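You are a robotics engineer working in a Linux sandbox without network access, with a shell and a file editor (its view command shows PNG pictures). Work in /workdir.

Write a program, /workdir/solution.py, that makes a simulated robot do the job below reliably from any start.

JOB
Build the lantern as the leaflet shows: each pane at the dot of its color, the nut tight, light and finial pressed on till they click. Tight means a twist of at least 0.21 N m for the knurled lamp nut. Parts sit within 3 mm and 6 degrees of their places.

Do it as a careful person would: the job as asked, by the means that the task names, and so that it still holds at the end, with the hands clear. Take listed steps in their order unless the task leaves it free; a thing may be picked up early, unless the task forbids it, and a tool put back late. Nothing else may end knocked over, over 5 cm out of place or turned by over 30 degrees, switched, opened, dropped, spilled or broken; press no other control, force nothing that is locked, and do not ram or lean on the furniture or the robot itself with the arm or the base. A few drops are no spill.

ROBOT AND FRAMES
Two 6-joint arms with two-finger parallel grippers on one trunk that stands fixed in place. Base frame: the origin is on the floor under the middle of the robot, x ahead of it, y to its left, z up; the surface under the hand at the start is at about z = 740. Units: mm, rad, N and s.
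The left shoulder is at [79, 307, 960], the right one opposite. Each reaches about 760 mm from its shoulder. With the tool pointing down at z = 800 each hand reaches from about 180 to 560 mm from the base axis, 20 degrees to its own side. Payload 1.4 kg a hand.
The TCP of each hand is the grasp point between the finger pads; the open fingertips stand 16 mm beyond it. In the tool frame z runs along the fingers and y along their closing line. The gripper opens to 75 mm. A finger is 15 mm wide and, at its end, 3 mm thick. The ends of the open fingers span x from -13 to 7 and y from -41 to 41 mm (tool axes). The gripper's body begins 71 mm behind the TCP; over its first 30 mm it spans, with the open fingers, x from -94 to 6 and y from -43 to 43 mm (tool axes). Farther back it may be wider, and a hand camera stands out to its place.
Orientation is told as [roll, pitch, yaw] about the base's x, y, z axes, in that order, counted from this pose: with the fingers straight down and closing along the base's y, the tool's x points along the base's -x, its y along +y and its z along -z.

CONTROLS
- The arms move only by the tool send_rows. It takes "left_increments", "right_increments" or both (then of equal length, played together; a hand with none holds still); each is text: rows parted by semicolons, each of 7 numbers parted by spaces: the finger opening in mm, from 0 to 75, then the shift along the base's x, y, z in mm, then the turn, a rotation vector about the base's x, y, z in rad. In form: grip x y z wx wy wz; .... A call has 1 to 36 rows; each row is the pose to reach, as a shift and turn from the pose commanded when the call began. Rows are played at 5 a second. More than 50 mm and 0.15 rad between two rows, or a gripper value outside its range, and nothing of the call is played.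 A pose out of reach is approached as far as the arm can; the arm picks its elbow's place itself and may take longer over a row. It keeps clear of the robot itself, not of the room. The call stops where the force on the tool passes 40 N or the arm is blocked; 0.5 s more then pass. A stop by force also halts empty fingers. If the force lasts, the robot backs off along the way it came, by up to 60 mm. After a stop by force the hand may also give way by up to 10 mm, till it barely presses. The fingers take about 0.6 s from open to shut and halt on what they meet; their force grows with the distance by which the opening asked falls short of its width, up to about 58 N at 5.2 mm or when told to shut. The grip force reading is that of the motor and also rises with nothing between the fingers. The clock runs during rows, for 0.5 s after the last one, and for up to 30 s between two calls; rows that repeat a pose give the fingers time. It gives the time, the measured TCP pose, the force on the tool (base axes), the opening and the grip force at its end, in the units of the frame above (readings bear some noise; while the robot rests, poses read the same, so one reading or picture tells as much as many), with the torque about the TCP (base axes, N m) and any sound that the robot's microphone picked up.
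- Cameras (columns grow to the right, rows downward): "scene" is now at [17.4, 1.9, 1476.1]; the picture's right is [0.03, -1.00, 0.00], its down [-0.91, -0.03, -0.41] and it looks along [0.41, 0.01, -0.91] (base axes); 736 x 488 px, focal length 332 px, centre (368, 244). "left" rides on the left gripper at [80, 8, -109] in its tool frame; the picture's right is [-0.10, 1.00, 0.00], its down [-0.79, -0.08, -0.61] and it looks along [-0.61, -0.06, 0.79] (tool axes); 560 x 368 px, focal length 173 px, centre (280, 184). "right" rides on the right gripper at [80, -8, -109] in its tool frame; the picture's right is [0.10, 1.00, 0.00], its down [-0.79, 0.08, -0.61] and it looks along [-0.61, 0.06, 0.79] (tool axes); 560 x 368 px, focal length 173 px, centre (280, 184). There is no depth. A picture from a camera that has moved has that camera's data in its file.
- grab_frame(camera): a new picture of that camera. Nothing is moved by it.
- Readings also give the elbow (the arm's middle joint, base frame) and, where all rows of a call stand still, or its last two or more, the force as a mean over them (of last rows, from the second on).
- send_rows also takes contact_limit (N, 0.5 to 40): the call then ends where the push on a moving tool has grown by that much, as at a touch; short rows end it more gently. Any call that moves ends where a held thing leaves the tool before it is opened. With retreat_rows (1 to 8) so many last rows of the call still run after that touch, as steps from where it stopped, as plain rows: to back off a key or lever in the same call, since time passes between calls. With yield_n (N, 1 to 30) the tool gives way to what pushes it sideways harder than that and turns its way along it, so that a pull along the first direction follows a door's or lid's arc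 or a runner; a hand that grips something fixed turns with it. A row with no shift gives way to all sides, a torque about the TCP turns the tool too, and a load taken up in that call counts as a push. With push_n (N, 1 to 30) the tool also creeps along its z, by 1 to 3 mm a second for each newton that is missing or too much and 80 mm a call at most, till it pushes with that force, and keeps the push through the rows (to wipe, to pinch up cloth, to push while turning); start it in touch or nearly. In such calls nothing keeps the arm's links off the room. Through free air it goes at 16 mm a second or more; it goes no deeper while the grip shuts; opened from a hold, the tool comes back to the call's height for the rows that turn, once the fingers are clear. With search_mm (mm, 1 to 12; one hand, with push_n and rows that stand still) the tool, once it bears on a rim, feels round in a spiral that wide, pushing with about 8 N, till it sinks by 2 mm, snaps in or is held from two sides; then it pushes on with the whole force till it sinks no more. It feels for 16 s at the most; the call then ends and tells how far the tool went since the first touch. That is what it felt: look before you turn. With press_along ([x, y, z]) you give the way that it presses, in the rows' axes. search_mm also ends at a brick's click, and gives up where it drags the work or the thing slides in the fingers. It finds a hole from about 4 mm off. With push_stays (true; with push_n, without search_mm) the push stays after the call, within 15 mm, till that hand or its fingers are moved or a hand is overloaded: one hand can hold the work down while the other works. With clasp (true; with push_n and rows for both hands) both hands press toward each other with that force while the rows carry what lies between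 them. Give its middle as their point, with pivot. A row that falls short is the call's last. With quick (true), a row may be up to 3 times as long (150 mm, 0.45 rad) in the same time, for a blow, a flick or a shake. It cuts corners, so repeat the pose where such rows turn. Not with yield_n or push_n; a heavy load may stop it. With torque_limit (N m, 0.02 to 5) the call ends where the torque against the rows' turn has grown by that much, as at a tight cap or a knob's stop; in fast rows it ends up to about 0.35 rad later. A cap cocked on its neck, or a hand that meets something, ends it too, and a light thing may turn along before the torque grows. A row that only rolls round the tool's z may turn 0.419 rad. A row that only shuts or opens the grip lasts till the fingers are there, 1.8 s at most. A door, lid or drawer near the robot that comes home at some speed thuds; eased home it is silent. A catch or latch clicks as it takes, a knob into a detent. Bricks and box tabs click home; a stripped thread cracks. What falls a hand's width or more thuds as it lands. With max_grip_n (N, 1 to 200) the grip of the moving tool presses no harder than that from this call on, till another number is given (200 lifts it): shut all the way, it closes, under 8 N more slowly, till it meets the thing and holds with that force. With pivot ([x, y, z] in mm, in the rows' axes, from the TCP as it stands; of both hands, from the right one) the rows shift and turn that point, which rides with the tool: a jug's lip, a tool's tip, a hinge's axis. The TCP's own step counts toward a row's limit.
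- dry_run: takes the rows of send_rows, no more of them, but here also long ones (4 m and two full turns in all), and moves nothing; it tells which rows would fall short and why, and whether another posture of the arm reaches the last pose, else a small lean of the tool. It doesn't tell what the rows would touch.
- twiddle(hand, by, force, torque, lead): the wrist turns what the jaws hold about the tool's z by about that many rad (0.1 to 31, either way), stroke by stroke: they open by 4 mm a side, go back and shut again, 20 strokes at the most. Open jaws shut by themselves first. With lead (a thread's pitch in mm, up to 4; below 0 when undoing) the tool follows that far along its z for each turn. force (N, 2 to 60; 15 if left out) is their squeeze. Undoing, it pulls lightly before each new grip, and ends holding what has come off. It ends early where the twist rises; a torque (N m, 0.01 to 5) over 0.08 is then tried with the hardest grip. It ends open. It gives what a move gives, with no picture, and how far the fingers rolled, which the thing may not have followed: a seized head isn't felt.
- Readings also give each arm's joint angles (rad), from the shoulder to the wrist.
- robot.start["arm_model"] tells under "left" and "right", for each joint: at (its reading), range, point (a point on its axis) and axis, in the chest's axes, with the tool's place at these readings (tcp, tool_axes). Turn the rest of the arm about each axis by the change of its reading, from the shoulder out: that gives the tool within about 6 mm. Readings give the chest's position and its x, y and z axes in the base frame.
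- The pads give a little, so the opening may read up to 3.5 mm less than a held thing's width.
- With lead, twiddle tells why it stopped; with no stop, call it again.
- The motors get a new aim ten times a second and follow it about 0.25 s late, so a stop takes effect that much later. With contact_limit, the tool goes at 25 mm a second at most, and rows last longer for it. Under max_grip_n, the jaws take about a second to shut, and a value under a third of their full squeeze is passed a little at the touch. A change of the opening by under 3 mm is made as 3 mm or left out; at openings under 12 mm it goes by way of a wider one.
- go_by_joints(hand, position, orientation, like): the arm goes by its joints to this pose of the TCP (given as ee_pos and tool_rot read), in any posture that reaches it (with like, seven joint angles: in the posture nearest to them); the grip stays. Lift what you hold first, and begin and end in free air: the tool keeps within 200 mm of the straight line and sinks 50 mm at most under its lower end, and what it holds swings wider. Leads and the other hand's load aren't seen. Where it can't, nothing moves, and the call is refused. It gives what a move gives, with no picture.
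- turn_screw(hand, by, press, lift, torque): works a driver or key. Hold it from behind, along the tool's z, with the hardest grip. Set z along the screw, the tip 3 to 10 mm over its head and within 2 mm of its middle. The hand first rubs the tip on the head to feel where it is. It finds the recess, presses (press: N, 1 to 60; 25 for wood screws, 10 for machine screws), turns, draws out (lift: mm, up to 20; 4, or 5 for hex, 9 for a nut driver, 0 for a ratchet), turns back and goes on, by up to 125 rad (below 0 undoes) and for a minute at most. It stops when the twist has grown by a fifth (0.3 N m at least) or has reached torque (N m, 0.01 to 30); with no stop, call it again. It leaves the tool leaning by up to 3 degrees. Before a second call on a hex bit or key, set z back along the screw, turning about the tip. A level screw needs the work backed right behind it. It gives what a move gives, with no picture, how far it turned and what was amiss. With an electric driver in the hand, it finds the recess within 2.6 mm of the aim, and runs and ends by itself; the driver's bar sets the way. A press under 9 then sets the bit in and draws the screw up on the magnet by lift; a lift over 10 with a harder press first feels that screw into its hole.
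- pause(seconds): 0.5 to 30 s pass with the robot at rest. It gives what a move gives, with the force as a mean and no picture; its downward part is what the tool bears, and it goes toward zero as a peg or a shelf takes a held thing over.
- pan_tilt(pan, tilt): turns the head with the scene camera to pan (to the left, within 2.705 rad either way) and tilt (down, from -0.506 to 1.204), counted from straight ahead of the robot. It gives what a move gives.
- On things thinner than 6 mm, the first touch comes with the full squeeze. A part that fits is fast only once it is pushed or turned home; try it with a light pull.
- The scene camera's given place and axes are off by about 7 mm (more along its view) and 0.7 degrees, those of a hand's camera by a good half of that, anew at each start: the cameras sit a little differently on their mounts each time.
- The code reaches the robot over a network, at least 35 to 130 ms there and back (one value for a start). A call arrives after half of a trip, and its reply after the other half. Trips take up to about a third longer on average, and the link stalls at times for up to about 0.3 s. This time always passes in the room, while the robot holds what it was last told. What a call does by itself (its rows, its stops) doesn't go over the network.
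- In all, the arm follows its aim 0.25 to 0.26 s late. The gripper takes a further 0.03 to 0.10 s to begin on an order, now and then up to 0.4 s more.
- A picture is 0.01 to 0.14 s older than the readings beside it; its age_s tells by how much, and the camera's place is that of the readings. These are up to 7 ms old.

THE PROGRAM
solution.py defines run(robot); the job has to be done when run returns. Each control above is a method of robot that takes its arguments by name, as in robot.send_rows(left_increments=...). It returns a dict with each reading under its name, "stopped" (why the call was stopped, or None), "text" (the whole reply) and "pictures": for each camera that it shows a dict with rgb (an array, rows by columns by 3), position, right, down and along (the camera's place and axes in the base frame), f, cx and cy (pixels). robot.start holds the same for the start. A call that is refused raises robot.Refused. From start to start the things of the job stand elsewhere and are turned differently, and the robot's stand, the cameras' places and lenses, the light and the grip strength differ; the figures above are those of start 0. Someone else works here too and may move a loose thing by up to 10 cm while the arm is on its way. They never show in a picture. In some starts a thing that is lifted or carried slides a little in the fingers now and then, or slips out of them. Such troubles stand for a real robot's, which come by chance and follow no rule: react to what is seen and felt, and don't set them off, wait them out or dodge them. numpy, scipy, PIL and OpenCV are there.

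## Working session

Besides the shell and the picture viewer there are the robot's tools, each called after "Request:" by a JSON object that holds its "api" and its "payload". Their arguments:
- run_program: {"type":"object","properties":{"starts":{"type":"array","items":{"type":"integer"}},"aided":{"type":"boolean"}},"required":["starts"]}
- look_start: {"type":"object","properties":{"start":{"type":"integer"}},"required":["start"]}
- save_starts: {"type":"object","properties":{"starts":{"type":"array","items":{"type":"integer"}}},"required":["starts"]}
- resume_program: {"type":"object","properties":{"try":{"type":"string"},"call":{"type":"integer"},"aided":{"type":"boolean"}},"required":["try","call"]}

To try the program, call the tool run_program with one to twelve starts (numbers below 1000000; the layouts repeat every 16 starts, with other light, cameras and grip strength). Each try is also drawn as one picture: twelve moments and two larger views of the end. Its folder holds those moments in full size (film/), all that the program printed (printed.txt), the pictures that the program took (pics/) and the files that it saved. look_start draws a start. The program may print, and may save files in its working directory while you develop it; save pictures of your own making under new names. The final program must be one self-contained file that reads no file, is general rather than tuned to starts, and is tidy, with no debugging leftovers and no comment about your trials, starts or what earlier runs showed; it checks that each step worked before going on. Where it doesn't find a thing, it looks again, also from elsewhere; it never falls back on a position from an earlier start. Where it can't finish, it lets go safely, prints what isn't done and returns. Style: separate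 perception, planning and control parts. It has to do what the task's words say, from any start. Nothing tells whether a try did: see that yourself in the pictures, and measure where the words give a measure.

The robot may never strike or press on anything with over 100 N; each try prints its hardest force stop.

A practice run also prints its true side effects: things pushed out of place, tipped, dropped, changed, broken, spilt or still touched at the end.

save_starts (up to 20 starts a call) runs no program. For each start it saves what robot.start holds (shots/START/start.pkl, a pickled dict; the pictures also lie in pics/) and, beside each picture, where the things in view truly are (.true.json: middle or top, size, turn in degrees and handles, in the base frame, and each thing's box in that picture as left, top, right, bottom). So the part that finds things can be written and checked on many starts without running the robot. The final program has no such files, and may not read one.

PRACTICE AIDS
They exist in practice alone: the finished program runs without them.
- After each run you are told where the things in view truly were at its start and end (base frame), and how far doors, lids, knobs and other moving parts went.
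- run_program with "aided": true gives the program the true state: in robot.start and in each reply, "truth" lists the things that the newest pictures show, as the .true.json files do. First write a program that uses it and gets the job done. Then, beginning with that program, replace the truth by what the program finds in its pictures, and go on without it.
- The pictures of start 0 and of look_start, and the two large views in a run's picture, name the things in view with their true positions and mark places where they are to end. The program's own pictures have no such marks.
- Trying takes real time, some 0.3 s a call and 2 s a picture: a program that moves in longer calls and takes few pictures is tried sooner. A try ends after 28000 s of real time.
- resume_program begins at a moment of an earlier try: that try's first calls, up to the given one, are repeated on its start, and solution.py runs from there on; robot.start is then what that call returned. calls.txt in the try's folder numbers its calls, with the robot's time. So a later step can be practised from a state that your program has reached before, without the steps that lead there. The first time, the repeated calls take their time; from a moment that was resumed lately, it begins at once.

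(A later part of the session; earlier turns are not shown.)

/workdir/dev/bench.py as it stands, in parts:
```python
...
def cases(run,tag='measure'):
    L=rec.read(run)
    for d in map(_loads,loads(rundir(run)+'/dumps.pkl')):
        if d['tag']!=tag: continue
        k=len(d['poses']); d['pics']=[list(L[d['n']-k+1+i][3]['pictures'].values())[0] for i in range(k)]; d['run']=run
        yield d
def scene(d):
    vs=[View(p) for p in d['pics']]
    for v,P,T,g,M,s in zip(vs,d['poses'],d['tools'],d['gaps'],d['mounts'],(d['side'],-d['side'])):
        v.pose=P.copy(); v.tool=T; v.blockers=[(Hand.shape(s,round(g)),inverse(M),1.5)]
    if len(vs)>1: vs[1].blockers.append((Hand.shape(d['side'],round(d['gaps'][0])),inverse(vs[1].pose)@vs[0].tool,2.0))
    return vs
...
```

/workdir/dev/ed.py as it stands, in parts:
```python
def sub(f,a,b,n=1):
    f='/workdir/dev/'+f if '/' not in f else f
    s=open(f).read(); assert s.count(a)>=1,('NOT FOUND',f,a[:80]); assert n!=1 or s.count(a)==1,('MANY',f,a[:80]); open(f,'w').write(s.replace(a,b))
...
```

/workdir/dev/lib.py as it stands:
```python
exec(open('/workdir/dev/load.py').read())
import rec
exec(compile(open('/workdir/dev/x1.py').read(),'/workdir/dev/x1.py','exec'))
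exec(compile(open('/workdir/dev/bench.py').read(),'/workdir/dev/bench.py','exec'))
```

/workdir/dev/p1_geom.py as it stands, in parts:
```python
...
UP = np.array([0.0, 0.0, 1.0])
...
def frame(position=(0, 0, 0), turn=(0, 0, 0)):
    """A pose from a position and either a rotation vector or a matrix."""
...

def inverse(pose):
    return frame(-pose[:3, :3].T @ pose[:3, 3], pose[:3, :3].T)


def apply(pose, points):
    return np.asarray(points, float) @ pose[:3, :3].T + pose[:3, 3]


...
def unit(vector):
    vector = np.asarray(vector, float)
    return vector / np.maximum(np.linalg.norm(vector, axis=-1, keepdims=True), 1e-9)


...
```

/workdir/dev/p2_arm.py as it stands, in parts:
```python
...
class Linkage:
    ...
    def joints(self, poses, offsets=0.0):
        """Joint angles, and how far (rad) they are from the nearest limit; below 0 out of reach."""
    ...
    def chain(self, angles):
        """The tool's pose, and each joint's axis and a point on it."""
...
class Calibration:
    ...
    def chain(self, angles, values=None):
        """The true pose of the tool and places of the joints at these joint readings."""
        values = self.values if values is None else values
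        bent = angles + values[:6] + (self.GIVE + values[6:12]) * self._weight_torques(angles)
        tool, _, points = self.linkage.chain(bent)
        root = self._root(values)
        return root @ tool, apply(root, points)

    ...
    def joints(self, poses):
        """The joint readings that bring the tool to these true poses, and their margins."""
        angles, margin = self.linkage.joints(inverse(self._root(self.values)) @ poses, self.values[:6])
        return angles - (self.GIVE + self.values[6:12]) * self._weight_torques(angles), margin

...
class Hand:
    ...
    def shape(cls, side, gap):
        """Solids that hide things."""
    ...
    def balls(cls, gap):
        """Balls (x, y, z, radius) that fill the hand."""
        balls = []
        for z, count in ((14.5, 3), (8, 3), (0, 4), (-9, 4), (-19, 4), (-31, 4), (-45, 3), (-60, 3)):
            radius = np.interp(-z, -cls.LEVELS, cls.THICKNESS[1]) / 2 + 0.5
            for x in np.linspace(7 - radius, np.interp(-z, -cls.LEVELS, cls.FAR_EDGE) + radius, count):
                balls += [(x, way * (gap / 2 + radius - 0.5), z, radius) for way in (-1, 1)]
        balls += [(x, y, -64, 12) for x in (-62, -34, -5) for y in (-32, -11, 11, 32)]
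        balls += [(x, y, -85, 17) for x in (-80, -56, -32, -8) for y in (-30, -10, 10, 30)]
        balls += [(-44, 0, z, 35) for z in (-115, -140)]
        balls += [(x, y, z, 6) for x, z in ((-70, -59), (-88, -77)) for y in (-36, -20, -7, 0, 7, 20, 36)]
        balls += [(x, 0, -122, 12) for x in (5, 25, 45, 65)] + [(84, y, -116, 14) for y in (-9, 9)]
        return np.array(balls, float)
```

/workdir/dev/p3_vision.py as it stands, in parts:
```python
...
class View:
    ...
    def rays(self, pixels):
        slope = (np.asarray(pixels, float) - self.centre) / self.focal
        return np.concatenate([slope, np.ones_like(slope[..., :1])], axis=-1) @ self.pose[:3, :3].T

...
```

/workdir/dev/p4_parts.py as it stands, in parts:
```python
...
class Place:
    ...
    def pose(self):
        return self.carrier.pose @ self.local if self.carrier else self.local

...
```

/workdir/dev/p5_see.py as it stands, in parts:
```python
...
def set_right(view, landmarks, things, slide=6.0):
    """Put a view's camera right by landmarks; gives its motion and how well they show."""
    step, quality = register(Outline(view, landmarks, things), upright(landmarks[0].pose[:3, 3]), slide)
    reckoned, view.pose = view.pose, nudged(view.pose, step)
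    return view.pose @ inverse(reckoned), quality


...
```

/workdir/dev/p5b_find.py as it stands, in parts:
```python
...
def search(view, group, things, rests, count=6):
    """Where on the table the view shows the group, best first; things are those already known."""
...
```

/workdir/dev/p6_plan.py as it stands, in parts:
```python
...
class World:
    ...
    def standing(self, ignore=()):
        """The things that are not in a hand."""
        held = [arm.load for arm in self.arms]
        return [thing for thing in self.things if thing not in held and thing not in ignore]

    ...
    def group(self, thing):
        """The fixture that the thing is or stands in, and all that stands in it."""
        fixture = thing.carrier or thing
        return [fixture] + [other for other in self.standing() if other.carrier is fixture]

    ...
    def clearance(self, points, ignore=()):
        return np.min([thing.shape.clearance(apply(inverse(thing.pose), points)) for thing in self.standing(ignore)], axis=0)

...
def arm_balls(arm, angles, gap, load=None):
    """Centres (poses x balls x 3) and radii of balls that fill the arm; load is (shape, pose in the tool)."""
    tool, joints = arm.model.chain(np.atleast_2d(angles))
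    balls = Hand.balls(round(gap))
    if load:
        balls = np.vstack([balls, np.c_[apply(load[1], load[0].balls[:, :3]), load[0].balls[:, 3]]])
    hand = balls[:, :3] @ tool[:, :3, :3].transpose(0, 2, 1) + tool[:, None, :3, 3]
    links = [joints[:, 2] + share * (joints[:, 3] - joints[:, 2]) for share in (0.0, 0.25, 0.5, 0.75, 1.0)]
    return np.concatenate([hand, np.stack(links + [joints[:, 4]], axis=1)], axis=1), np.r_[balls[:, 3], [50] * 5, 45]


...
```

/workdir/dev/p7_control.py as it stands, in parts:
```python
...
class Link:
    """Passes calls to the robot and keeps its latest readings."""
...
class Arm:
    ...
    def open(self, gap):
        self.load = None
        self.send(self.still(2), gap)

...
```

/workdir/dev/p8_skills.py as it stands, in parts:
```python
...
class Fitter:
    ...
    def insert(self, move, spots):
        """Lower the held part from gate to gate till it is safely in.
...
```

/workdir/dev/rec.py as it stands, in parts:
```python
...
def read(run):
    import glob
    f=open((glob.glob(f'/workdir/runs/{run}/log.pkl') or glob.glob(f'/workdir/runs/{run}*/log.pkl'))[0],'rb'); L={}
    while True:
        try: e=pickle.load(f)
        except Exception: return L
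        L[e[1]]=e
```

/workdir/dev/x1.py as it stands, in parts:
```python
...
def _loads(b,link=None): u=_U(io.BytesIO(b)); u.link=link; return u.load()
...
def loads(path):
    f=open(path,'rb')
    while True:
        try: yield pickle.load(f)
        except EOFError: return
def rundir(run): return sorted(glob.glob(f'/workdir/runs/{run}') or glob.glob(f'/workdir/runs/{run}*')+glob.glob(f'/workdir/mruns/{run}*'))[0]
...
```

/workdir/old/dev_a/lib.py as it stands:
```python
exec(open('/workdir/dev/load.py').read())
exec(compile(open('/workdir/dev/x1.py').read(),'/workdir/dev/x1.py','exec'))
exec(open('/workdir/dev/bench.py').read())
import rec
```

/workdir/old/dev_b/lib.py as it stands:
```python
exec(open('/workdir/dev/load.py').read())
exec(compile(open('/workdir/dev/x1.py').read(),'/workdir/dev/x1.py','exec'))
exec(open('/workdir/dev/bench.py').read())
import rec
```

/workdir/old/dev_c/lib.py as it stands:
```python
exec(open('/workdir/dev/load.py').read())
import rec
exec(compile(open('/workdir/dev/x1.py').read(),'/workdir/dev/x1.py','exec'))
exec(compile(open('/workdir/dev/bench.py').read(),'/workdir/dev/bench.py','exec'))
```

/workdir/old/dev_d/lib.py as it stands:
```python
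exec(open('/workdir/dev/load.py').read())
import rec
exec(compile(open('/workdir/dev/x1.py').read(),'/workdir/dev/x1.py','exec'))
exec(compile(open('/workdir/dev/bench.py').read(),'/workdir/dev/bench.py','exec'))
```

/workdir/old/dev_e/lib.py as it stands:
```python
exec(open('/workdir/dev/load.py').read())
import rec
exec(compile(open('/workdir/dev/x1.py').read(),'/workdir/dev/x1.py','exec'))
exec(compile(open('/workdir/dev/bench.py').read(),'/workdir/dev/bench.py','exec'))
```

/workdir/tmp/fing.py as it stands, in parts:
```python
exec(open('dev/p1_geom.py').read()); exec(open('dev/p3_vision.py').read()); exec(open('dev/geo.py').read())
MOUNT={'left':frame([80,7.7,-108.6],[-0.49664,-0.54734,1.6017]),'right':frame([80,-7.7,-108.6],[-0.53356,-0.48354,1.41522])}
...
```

View /workdir/tmp/o.png

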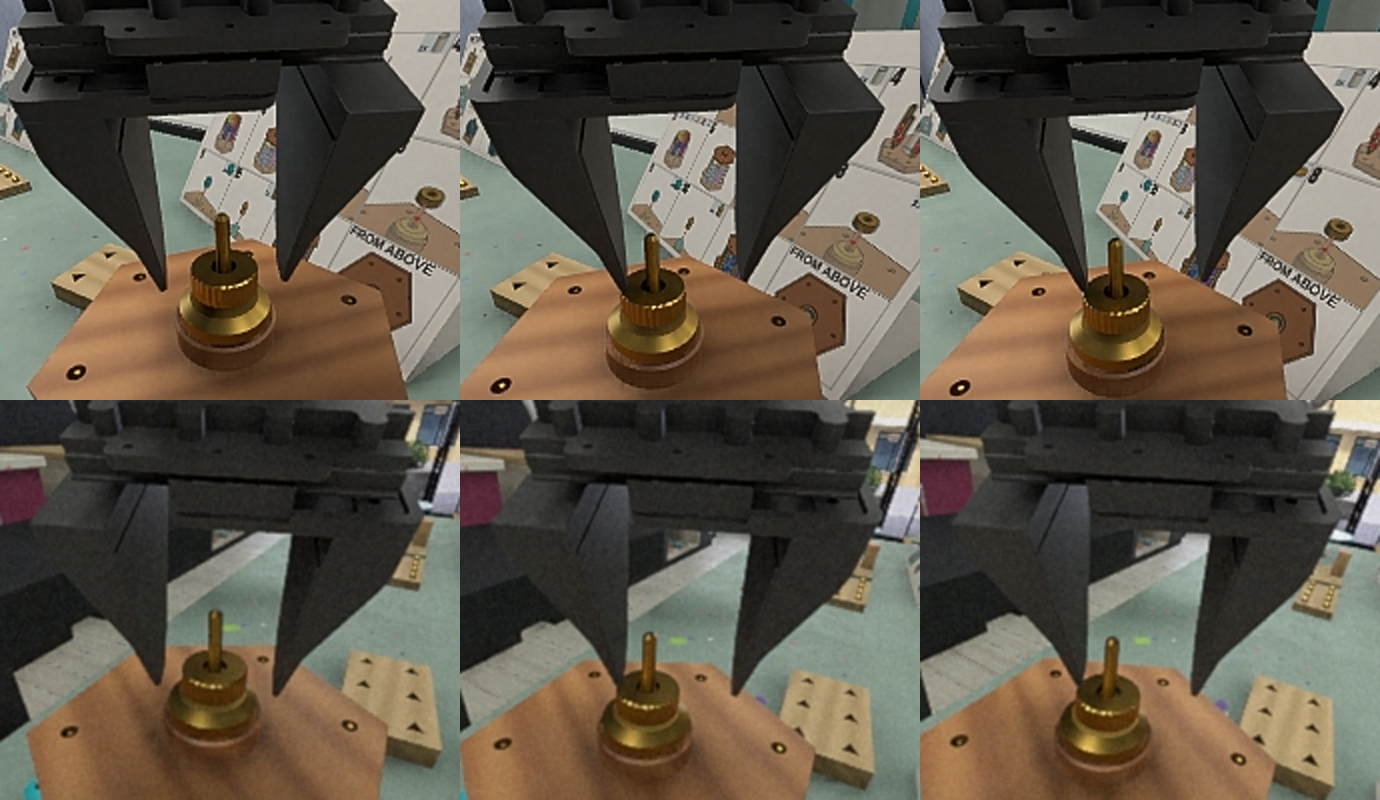

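```bash
cd /workdir; cat > tmp/a6.py <<'E'
import re,sys,numpy as np
for run in sys.argv[1:]:
    T=open(f'/workdir/runs/{run}/trace.txt').read().split('\n'); out=[]; first=False
    for l in T:
        m=re.search(r'MOVE \w+ (\w+) (\w+)',l)
        if m: cur=m.group(1)
        if ' shut ' in l: first=True
        m=re.search(r' measure .*dG \[([^\]]*)\]',l)
        if m:
            g=np.array(m.group(1).split(),float)
            if np.linalg.norm(g[:3])>3.2 or abs(g[4])>0.045: out.append(f"{cur}{'' if first else '*'}({g[0]:.0f},{g[2]:.0f},{g[4]*57:.0f}°)")
            first=False
    print(run,' '.join(out))
E
python tmp/a6.py $(ls runs | grep 031); cat > tmp/a7.py <<'E'
import sys; sys.path.insert(0,'/workdir/dev')
from lib import *
import lib
L=rec.read('031_start16')
C=[c for c in loads(rundir('031_start16')+'/cks.pkl') if c[3]=='trouble'][1]
job=lib._loads(C[1],Link(type('R',(),dict(start=C[2]))))
a=job.world.arms[1]
for n in (441,443):
    job.link.readings=L[n][3]; print(n,L[n][3]['right_ee_pos'],L[n][3]['right_tool_rot'],L[n][3]['right_wrist_force'],L[n][3]['right_ft_torque'],L[n][3]['right_joint angles'])
    c,r=arm_balls(a,a.angles,a.gap)
    T,J=a.model.chain(a.angles); along=unit(J[4]-J[3]); side=unit(np.cross(UP,J[1]-J[0])); m=J[4]+np.cross(along,side)*np.array([[55],[78]])
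    for t in job.world.standing():
        g=t.shape.clearance(apply(inverse(t.pose),c[0]))-r; g2=t.shape.clearance(apply(inverse(t.pose),m))-35
        if min(g.min(),g2.min())<25: print(t.kind,g.min(),apply(inverse(T),c[0][g.argmin()]),r[g.argmin()],g2)
print(L[443][2])
E
python tmp/a7.py
```

```text
031_start16 tube*(-0,-8,8°) pane(3,-5,1°) pane(3,-5,0°)
031_start17 pane(1,-3,1°) pane(3,-5,0°) pane(3,-4,-0°) nut(1,-3,-1°)
031_start18 tube(-4,-2,-0°) pane(-1,-3,1°) pane(3,-5,1°) pane(3,-4,1°)
031_start19 pane(4,-2,1°) pane(2,-4,1°) pane(2,-5,1°) nut(2,-3,1°) bead(1,-3,0°)
031_start20 
031_start21 tube(3,-3,1°) post(3,3,1°) pane(2,-2,0°) pane(4,-2,0°)
031_start22 tube*(1,-10,7°) pane(3,-3,1°) pane(3,-3,1°) pane(2,-5,1°) pane(2,-5,-0°) nut(3,-3,1°) bead(2,-3,-0°)
031_start23 pane*(-30,5,-21°) pane(3,-2,1°) pane(3,-4,1°) pane(3,-3,2°) pane(4,-3,1°) nut(3,-3,1°) bead(3,-4,0°)
031_start24 light(1,-3,0°) pane*(8,-5,6°) pane(2,-3,1°) pane(1,-3,1°) pane(3,-4,-0°) nut(1,-3,1°) bead(1,-4,-1°) finial*(-3,-2,-0°)
031_start25 tube(2,-3,1°) pane(3,3,1°) pane(3,-3,1°) pane(2,-5,1°) pane(3,-4,-0°) nut(1,-3,1°)
031_start26 pane(3,-3,0°) pane(3,3,-3°) roof*(3,-2,2°) nut(2,-3,1°) finial(3,-3,0°) finial*(1,-3,1°)
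031_start27 light(-3,2,-1°) post*(2,-2,2°) pane*(-3,2,-2°) pane*(3,-2,2°) pane(0,9,-5°) pane(2,-2,1°) pane*(-3,2,-2°) pane*(4,-2,1°) pane*(5,-7,5°) pane(7,2,3°) pane*(1,-3,2°) nut(3,-3,1°)
441 [258.6, -80.6, 767.2] [0.016, -0.539, 1.234] [-13.9, -13.0, 22.3] [2.4, -2.74, -0.56] [0.752, 0.269, 0.0, 2.574, -0.182, 1.316, -0.424]
base 18.482264807836373 [-16.55 -33.25   0.  ] 3.25 [95.441 75.992]
roof 5.783620679311639 [-80. -30. -85.] 17.0 [61.202 59.024]
post 11.988252080559164 [-80. -30. -85.] 17.0 [64.789 71.503]
pane 19.39308565901176 [-80. -10. -85.] 17.0 [69.702 81.003]
pane 21.1038116775417 [-80. -30. -85.] 17.0 [69.702 81.003]
cap 10.219675509836497 [ 5.241 31.759 14.5  ] 1.7593750000000001 [178.902 190.203]
443 [260.7, -77.8, 766.2] [0.012, -0.55, 1.238] [2.2, 0.9, -0.1] [0.05, -0.04, -0.05] [0.752, 0.279, 0.0, 2.571, -0.201, 1.314, -0.422]
base 15.495270843493813 [-16.55 -33.75  -0.  ] 3.25 [94.119 74.79 ]
roof 3.9011230590195964 [-80. -30. -85.] 17.0 [60.225 57.823]
post 11.401123059019596 [-80. -30. -85.] 17.0 [63.253 70.749]
pane 17.6781292336523 [-80. -10. -85.] 17.0 [68.725 80.249]
pane 18.955996308002085 [-80. -30. -85.] 17.0 [68.725 80.249]
cap 9.18609937082383 [ 5.241 32.259 14.5  ] 1.7593750000000001 [177.925 189.449]
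{'right_increments': '62.0000 -12.4695 -2.4457 -6.8143 -0.0231 0.0595 -0.0027;62.0000 -12.4695 -2.4457 -6.8143 -0.0231 0.0595 -0.0027;62.0000 -12.4695 -2.4457 -6.8143 -0.0231 0.0595 -0.0027;62.0000 -11.6938 -5.0810 -10.8760 -0.0304 0.0550 -0.0040;62.0000 -11.0722 -7.4305 -14.3906 -0.0368 0.0512 -0.0051;62.0000 -10.6609 -9.1331 -16.8780 -0.0414 0.0484 -0.0058;62.0000 -10.6609 -9.1331 -16.8780 -0.0414 0.0484 -0.0058;62.0000 -10.6609 -9.1331 -16.8780 -0.0414 0.0484 -0.0058'}
```

```bash
cd /workdir; cat > tmp/a8.py <<'E'
import sys; sys.path.insert(0,'/workdir/dev')
from lib import *
import lib
def pics(run,ns):
    L=rec.read(run); out=[]
    C=list(loads(rundir(run)+'/cks.pkl'))
    for d in cases(run,'seat'):
        if len(d['poses'])<2 or d['thing'].kind not in ns: continue
        ns=[k for k in ns if k!=d['thing'].kind]
        vs=scene(d); v=vs[1]
        set_right(v,d['landmarks'],d['things'])
        job=lib._loads(C[-1][1],Link(type('R',(),dict(start=L[d['n']][3]))))
        a=[a for a in job.world.arms if a.side==d['side']][0]
        c,r=arm_balls(a,a.angles,a.gap); c=c[0]
        sc=2; im=cv2.resize(v.rgb[:,:,::-1].copy(),None,fx=sc,fy=sc,interpolation=cv2.INTER_CUBIC); im=np.clip(255*(im/255.)**0.6,0,255).astype(np.uint8)
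        px=np.stack(np.meshgrid((np.arange(im.shape[1])+.5)/sc-.5,(np.arange(im.shape[0])+.5)/sc-.5),-1); rays=unit(v.rays(px)); m=np.zeros(im.shape[:2],np.uint8)
        for cc,rr in zip(c,r):
            l=cc-v.pose[:3,3]; al=rays@l; m|=((l@l-al**2<rr**2)&(al>0))
        cv2.drawContours(im,cv2.findContours(m,cv2.RETR_LIST,cv2.CHAIN_APPROX_NONE)[0],-1,(0,255,255),1)
        out.append(im[::-1,::-1][:520,210:910])
    return out
o=pics('031_start19',['tube','roof','cap'])+pics('031_start26',['light','roof','nut'])
cv2.imwrite('tmp/o.png',np.vstack([np.hstack(o[i:i+2]) for i in (0,2,4)]))
E
python tmp/a8.py
```

```text
Traceback (most recent call last):
  File "/workdir/tmp/a8.py", line 22, in <module>
    o=pics('031_start19',['tube','roof','cap'])+pics('031_start26',['light','roof','nut'])
      ~~~~^^^^^^^^^^^^^^^^^^^^^^^^^^^^^^^^^^^^^
  File "/workdir/tmp/a8.py", line 14, in pics
    c,r=arm_balls(a,a.angles,a.gap); c=c[0]
                    ^^^^^^^^
  File "/workdir/dev/p7_control.py", line 96, in angles
    return self.model.linkage.joints(self.read_pose)[0]
                                     ^^^^^^^^^^^^^^
  File "/workdir/dev/p7_control.py", line 92, in read_pose
    return frame(self.reading("ee_pos"), Rotation.from_euler("xyz", self.reading("tool_rot")).as_matrix() @ TOOL_DOWN)
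                 ~~~~~~~~~~~~^^^^^^^^^^
  File "/workdir/dev/p7_control.py", line 88, in reading
    return self.link.readings[f"{self.name}_{key}"]
           ~~~~~~~~~~~~~~~~~~^^^^^^^^^^^^^^^^^^^^^^
KeyError: 'right_ee_pos'
```

View /workdir/tmp/o.png

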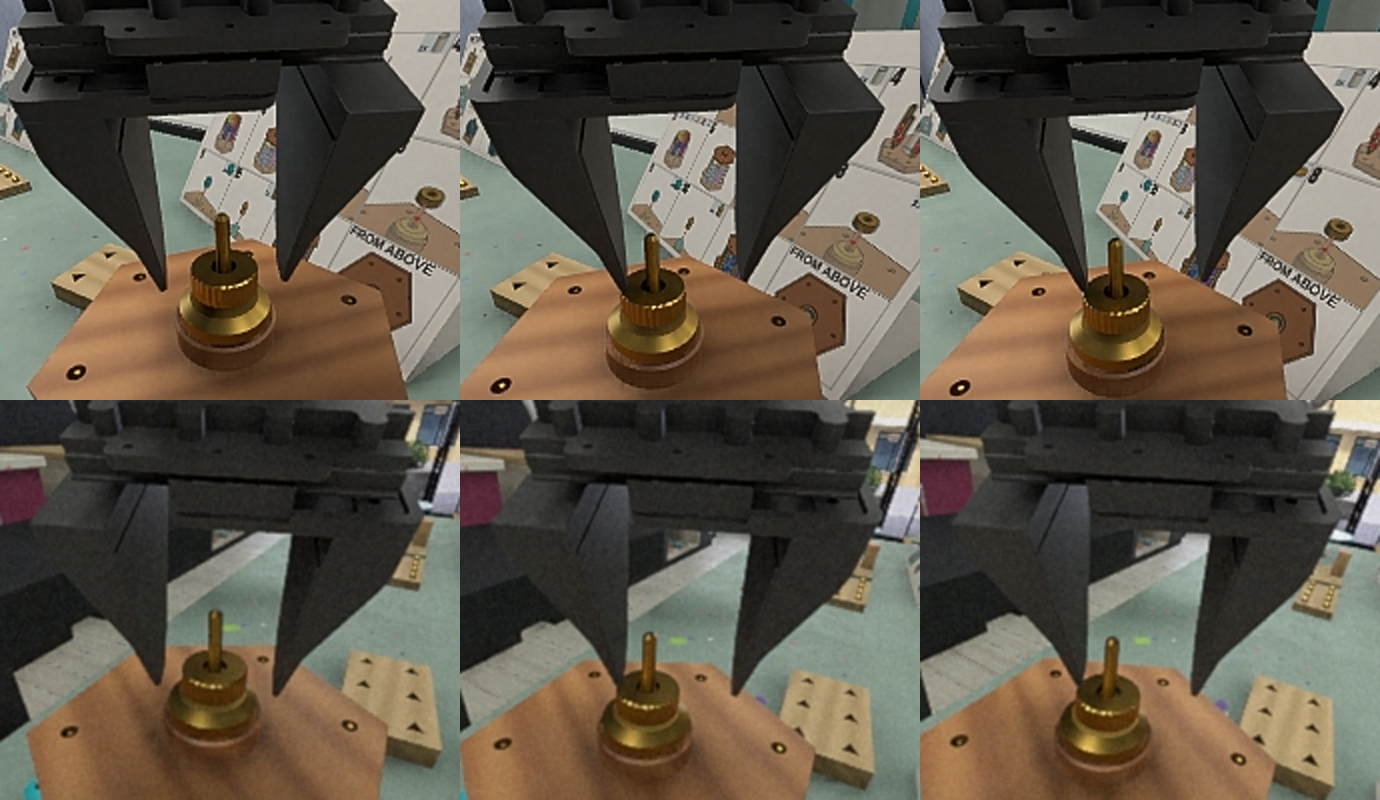

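```bash
cd /workdir; cat dev/ed.py; PYTHONPATH=dev python - <<'E'
from ed import *
sub('p1_geom.py','''def inverse(pose):
    return frame(-pose[:3, :3].T @ pose[:3, 3], pose[:3, :3].T)
''','''def inverse(pose):
    return np.linalg.inv(pose)
''')
sub('p6_plan.py','''    links = [joints[:, 2] + share * (joints[:, 3] - joints[:, 2]) for share in (0.0, 0.25, 0.5, 0.75, 1.0)]
    return np.concatenate([hand, np.stack(links + [joints[:, 4]], axis=1)], axis=1), np.r_[balls[:, 3], [50] * 5, 45]
''','''    root, shoulder, elbow, wrist, centre, _ = np.moveaxis(joints, 1, 0)
    outward = unit(np.cross(centre - wrist, np.cross(UP, shoulder - root)))
    forearm = [elbow + share * (wrist - elbow) for share in (0.0, 0.25, 0.5, 0.75, 1.0)]
    motor = [centre, (wrist + centre) / 2 + 45 * outward, centre + 50 * outward, centre + 78 * outward]
    return np.concatenate([hand, np.stack(forearm + motor, axis=1)], axis=1), np.r_[balls[:, 3], [50] * 5, 45, [40] * 3]
''')
sub('p2_arm.py','''        balls += [(x, y, z, 6) for x, z in ((-70, -59), (-88, -77)) for y in (-36, -20, -7, 0, 7, 20, 36)]
''','''        balls += [(x, y, z, 8) for x, z in ((-70, -59), (-88, -77)) for y in (-38, -24, -10, 0, 10, 24, 38)]
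        balls += [(-68, way * (gap / 2 + out), -62, 12) for way in (-1, 1) for out in (4, 20)]
''')
E
sed -i "s/start=L\[d\['n'\]\]\[3\]/start=L[d['n']-2][3]/" tmp/a8.py; python tmp/a8.py
```

```text
def sub(f,a,b,n=1):
    f='/workdir/dev/'+f if '/' not in f else f
    s=open(f).read(); assert s.count(a)>=1,('NOT FOUND',f,a[:80]); assert n!=1 or s.count(a)==1,('MANY',f,a[:80]); open(f,'w').write(s.replace(a,b))
def between(f,a,b,new):
    f='/workdir/dev/'+f; s=open(f).read(); i=s.index(a); j=s.index(b,i) if b else len(s); open(f,'w').write(s[:i]+new+s[j:])
```

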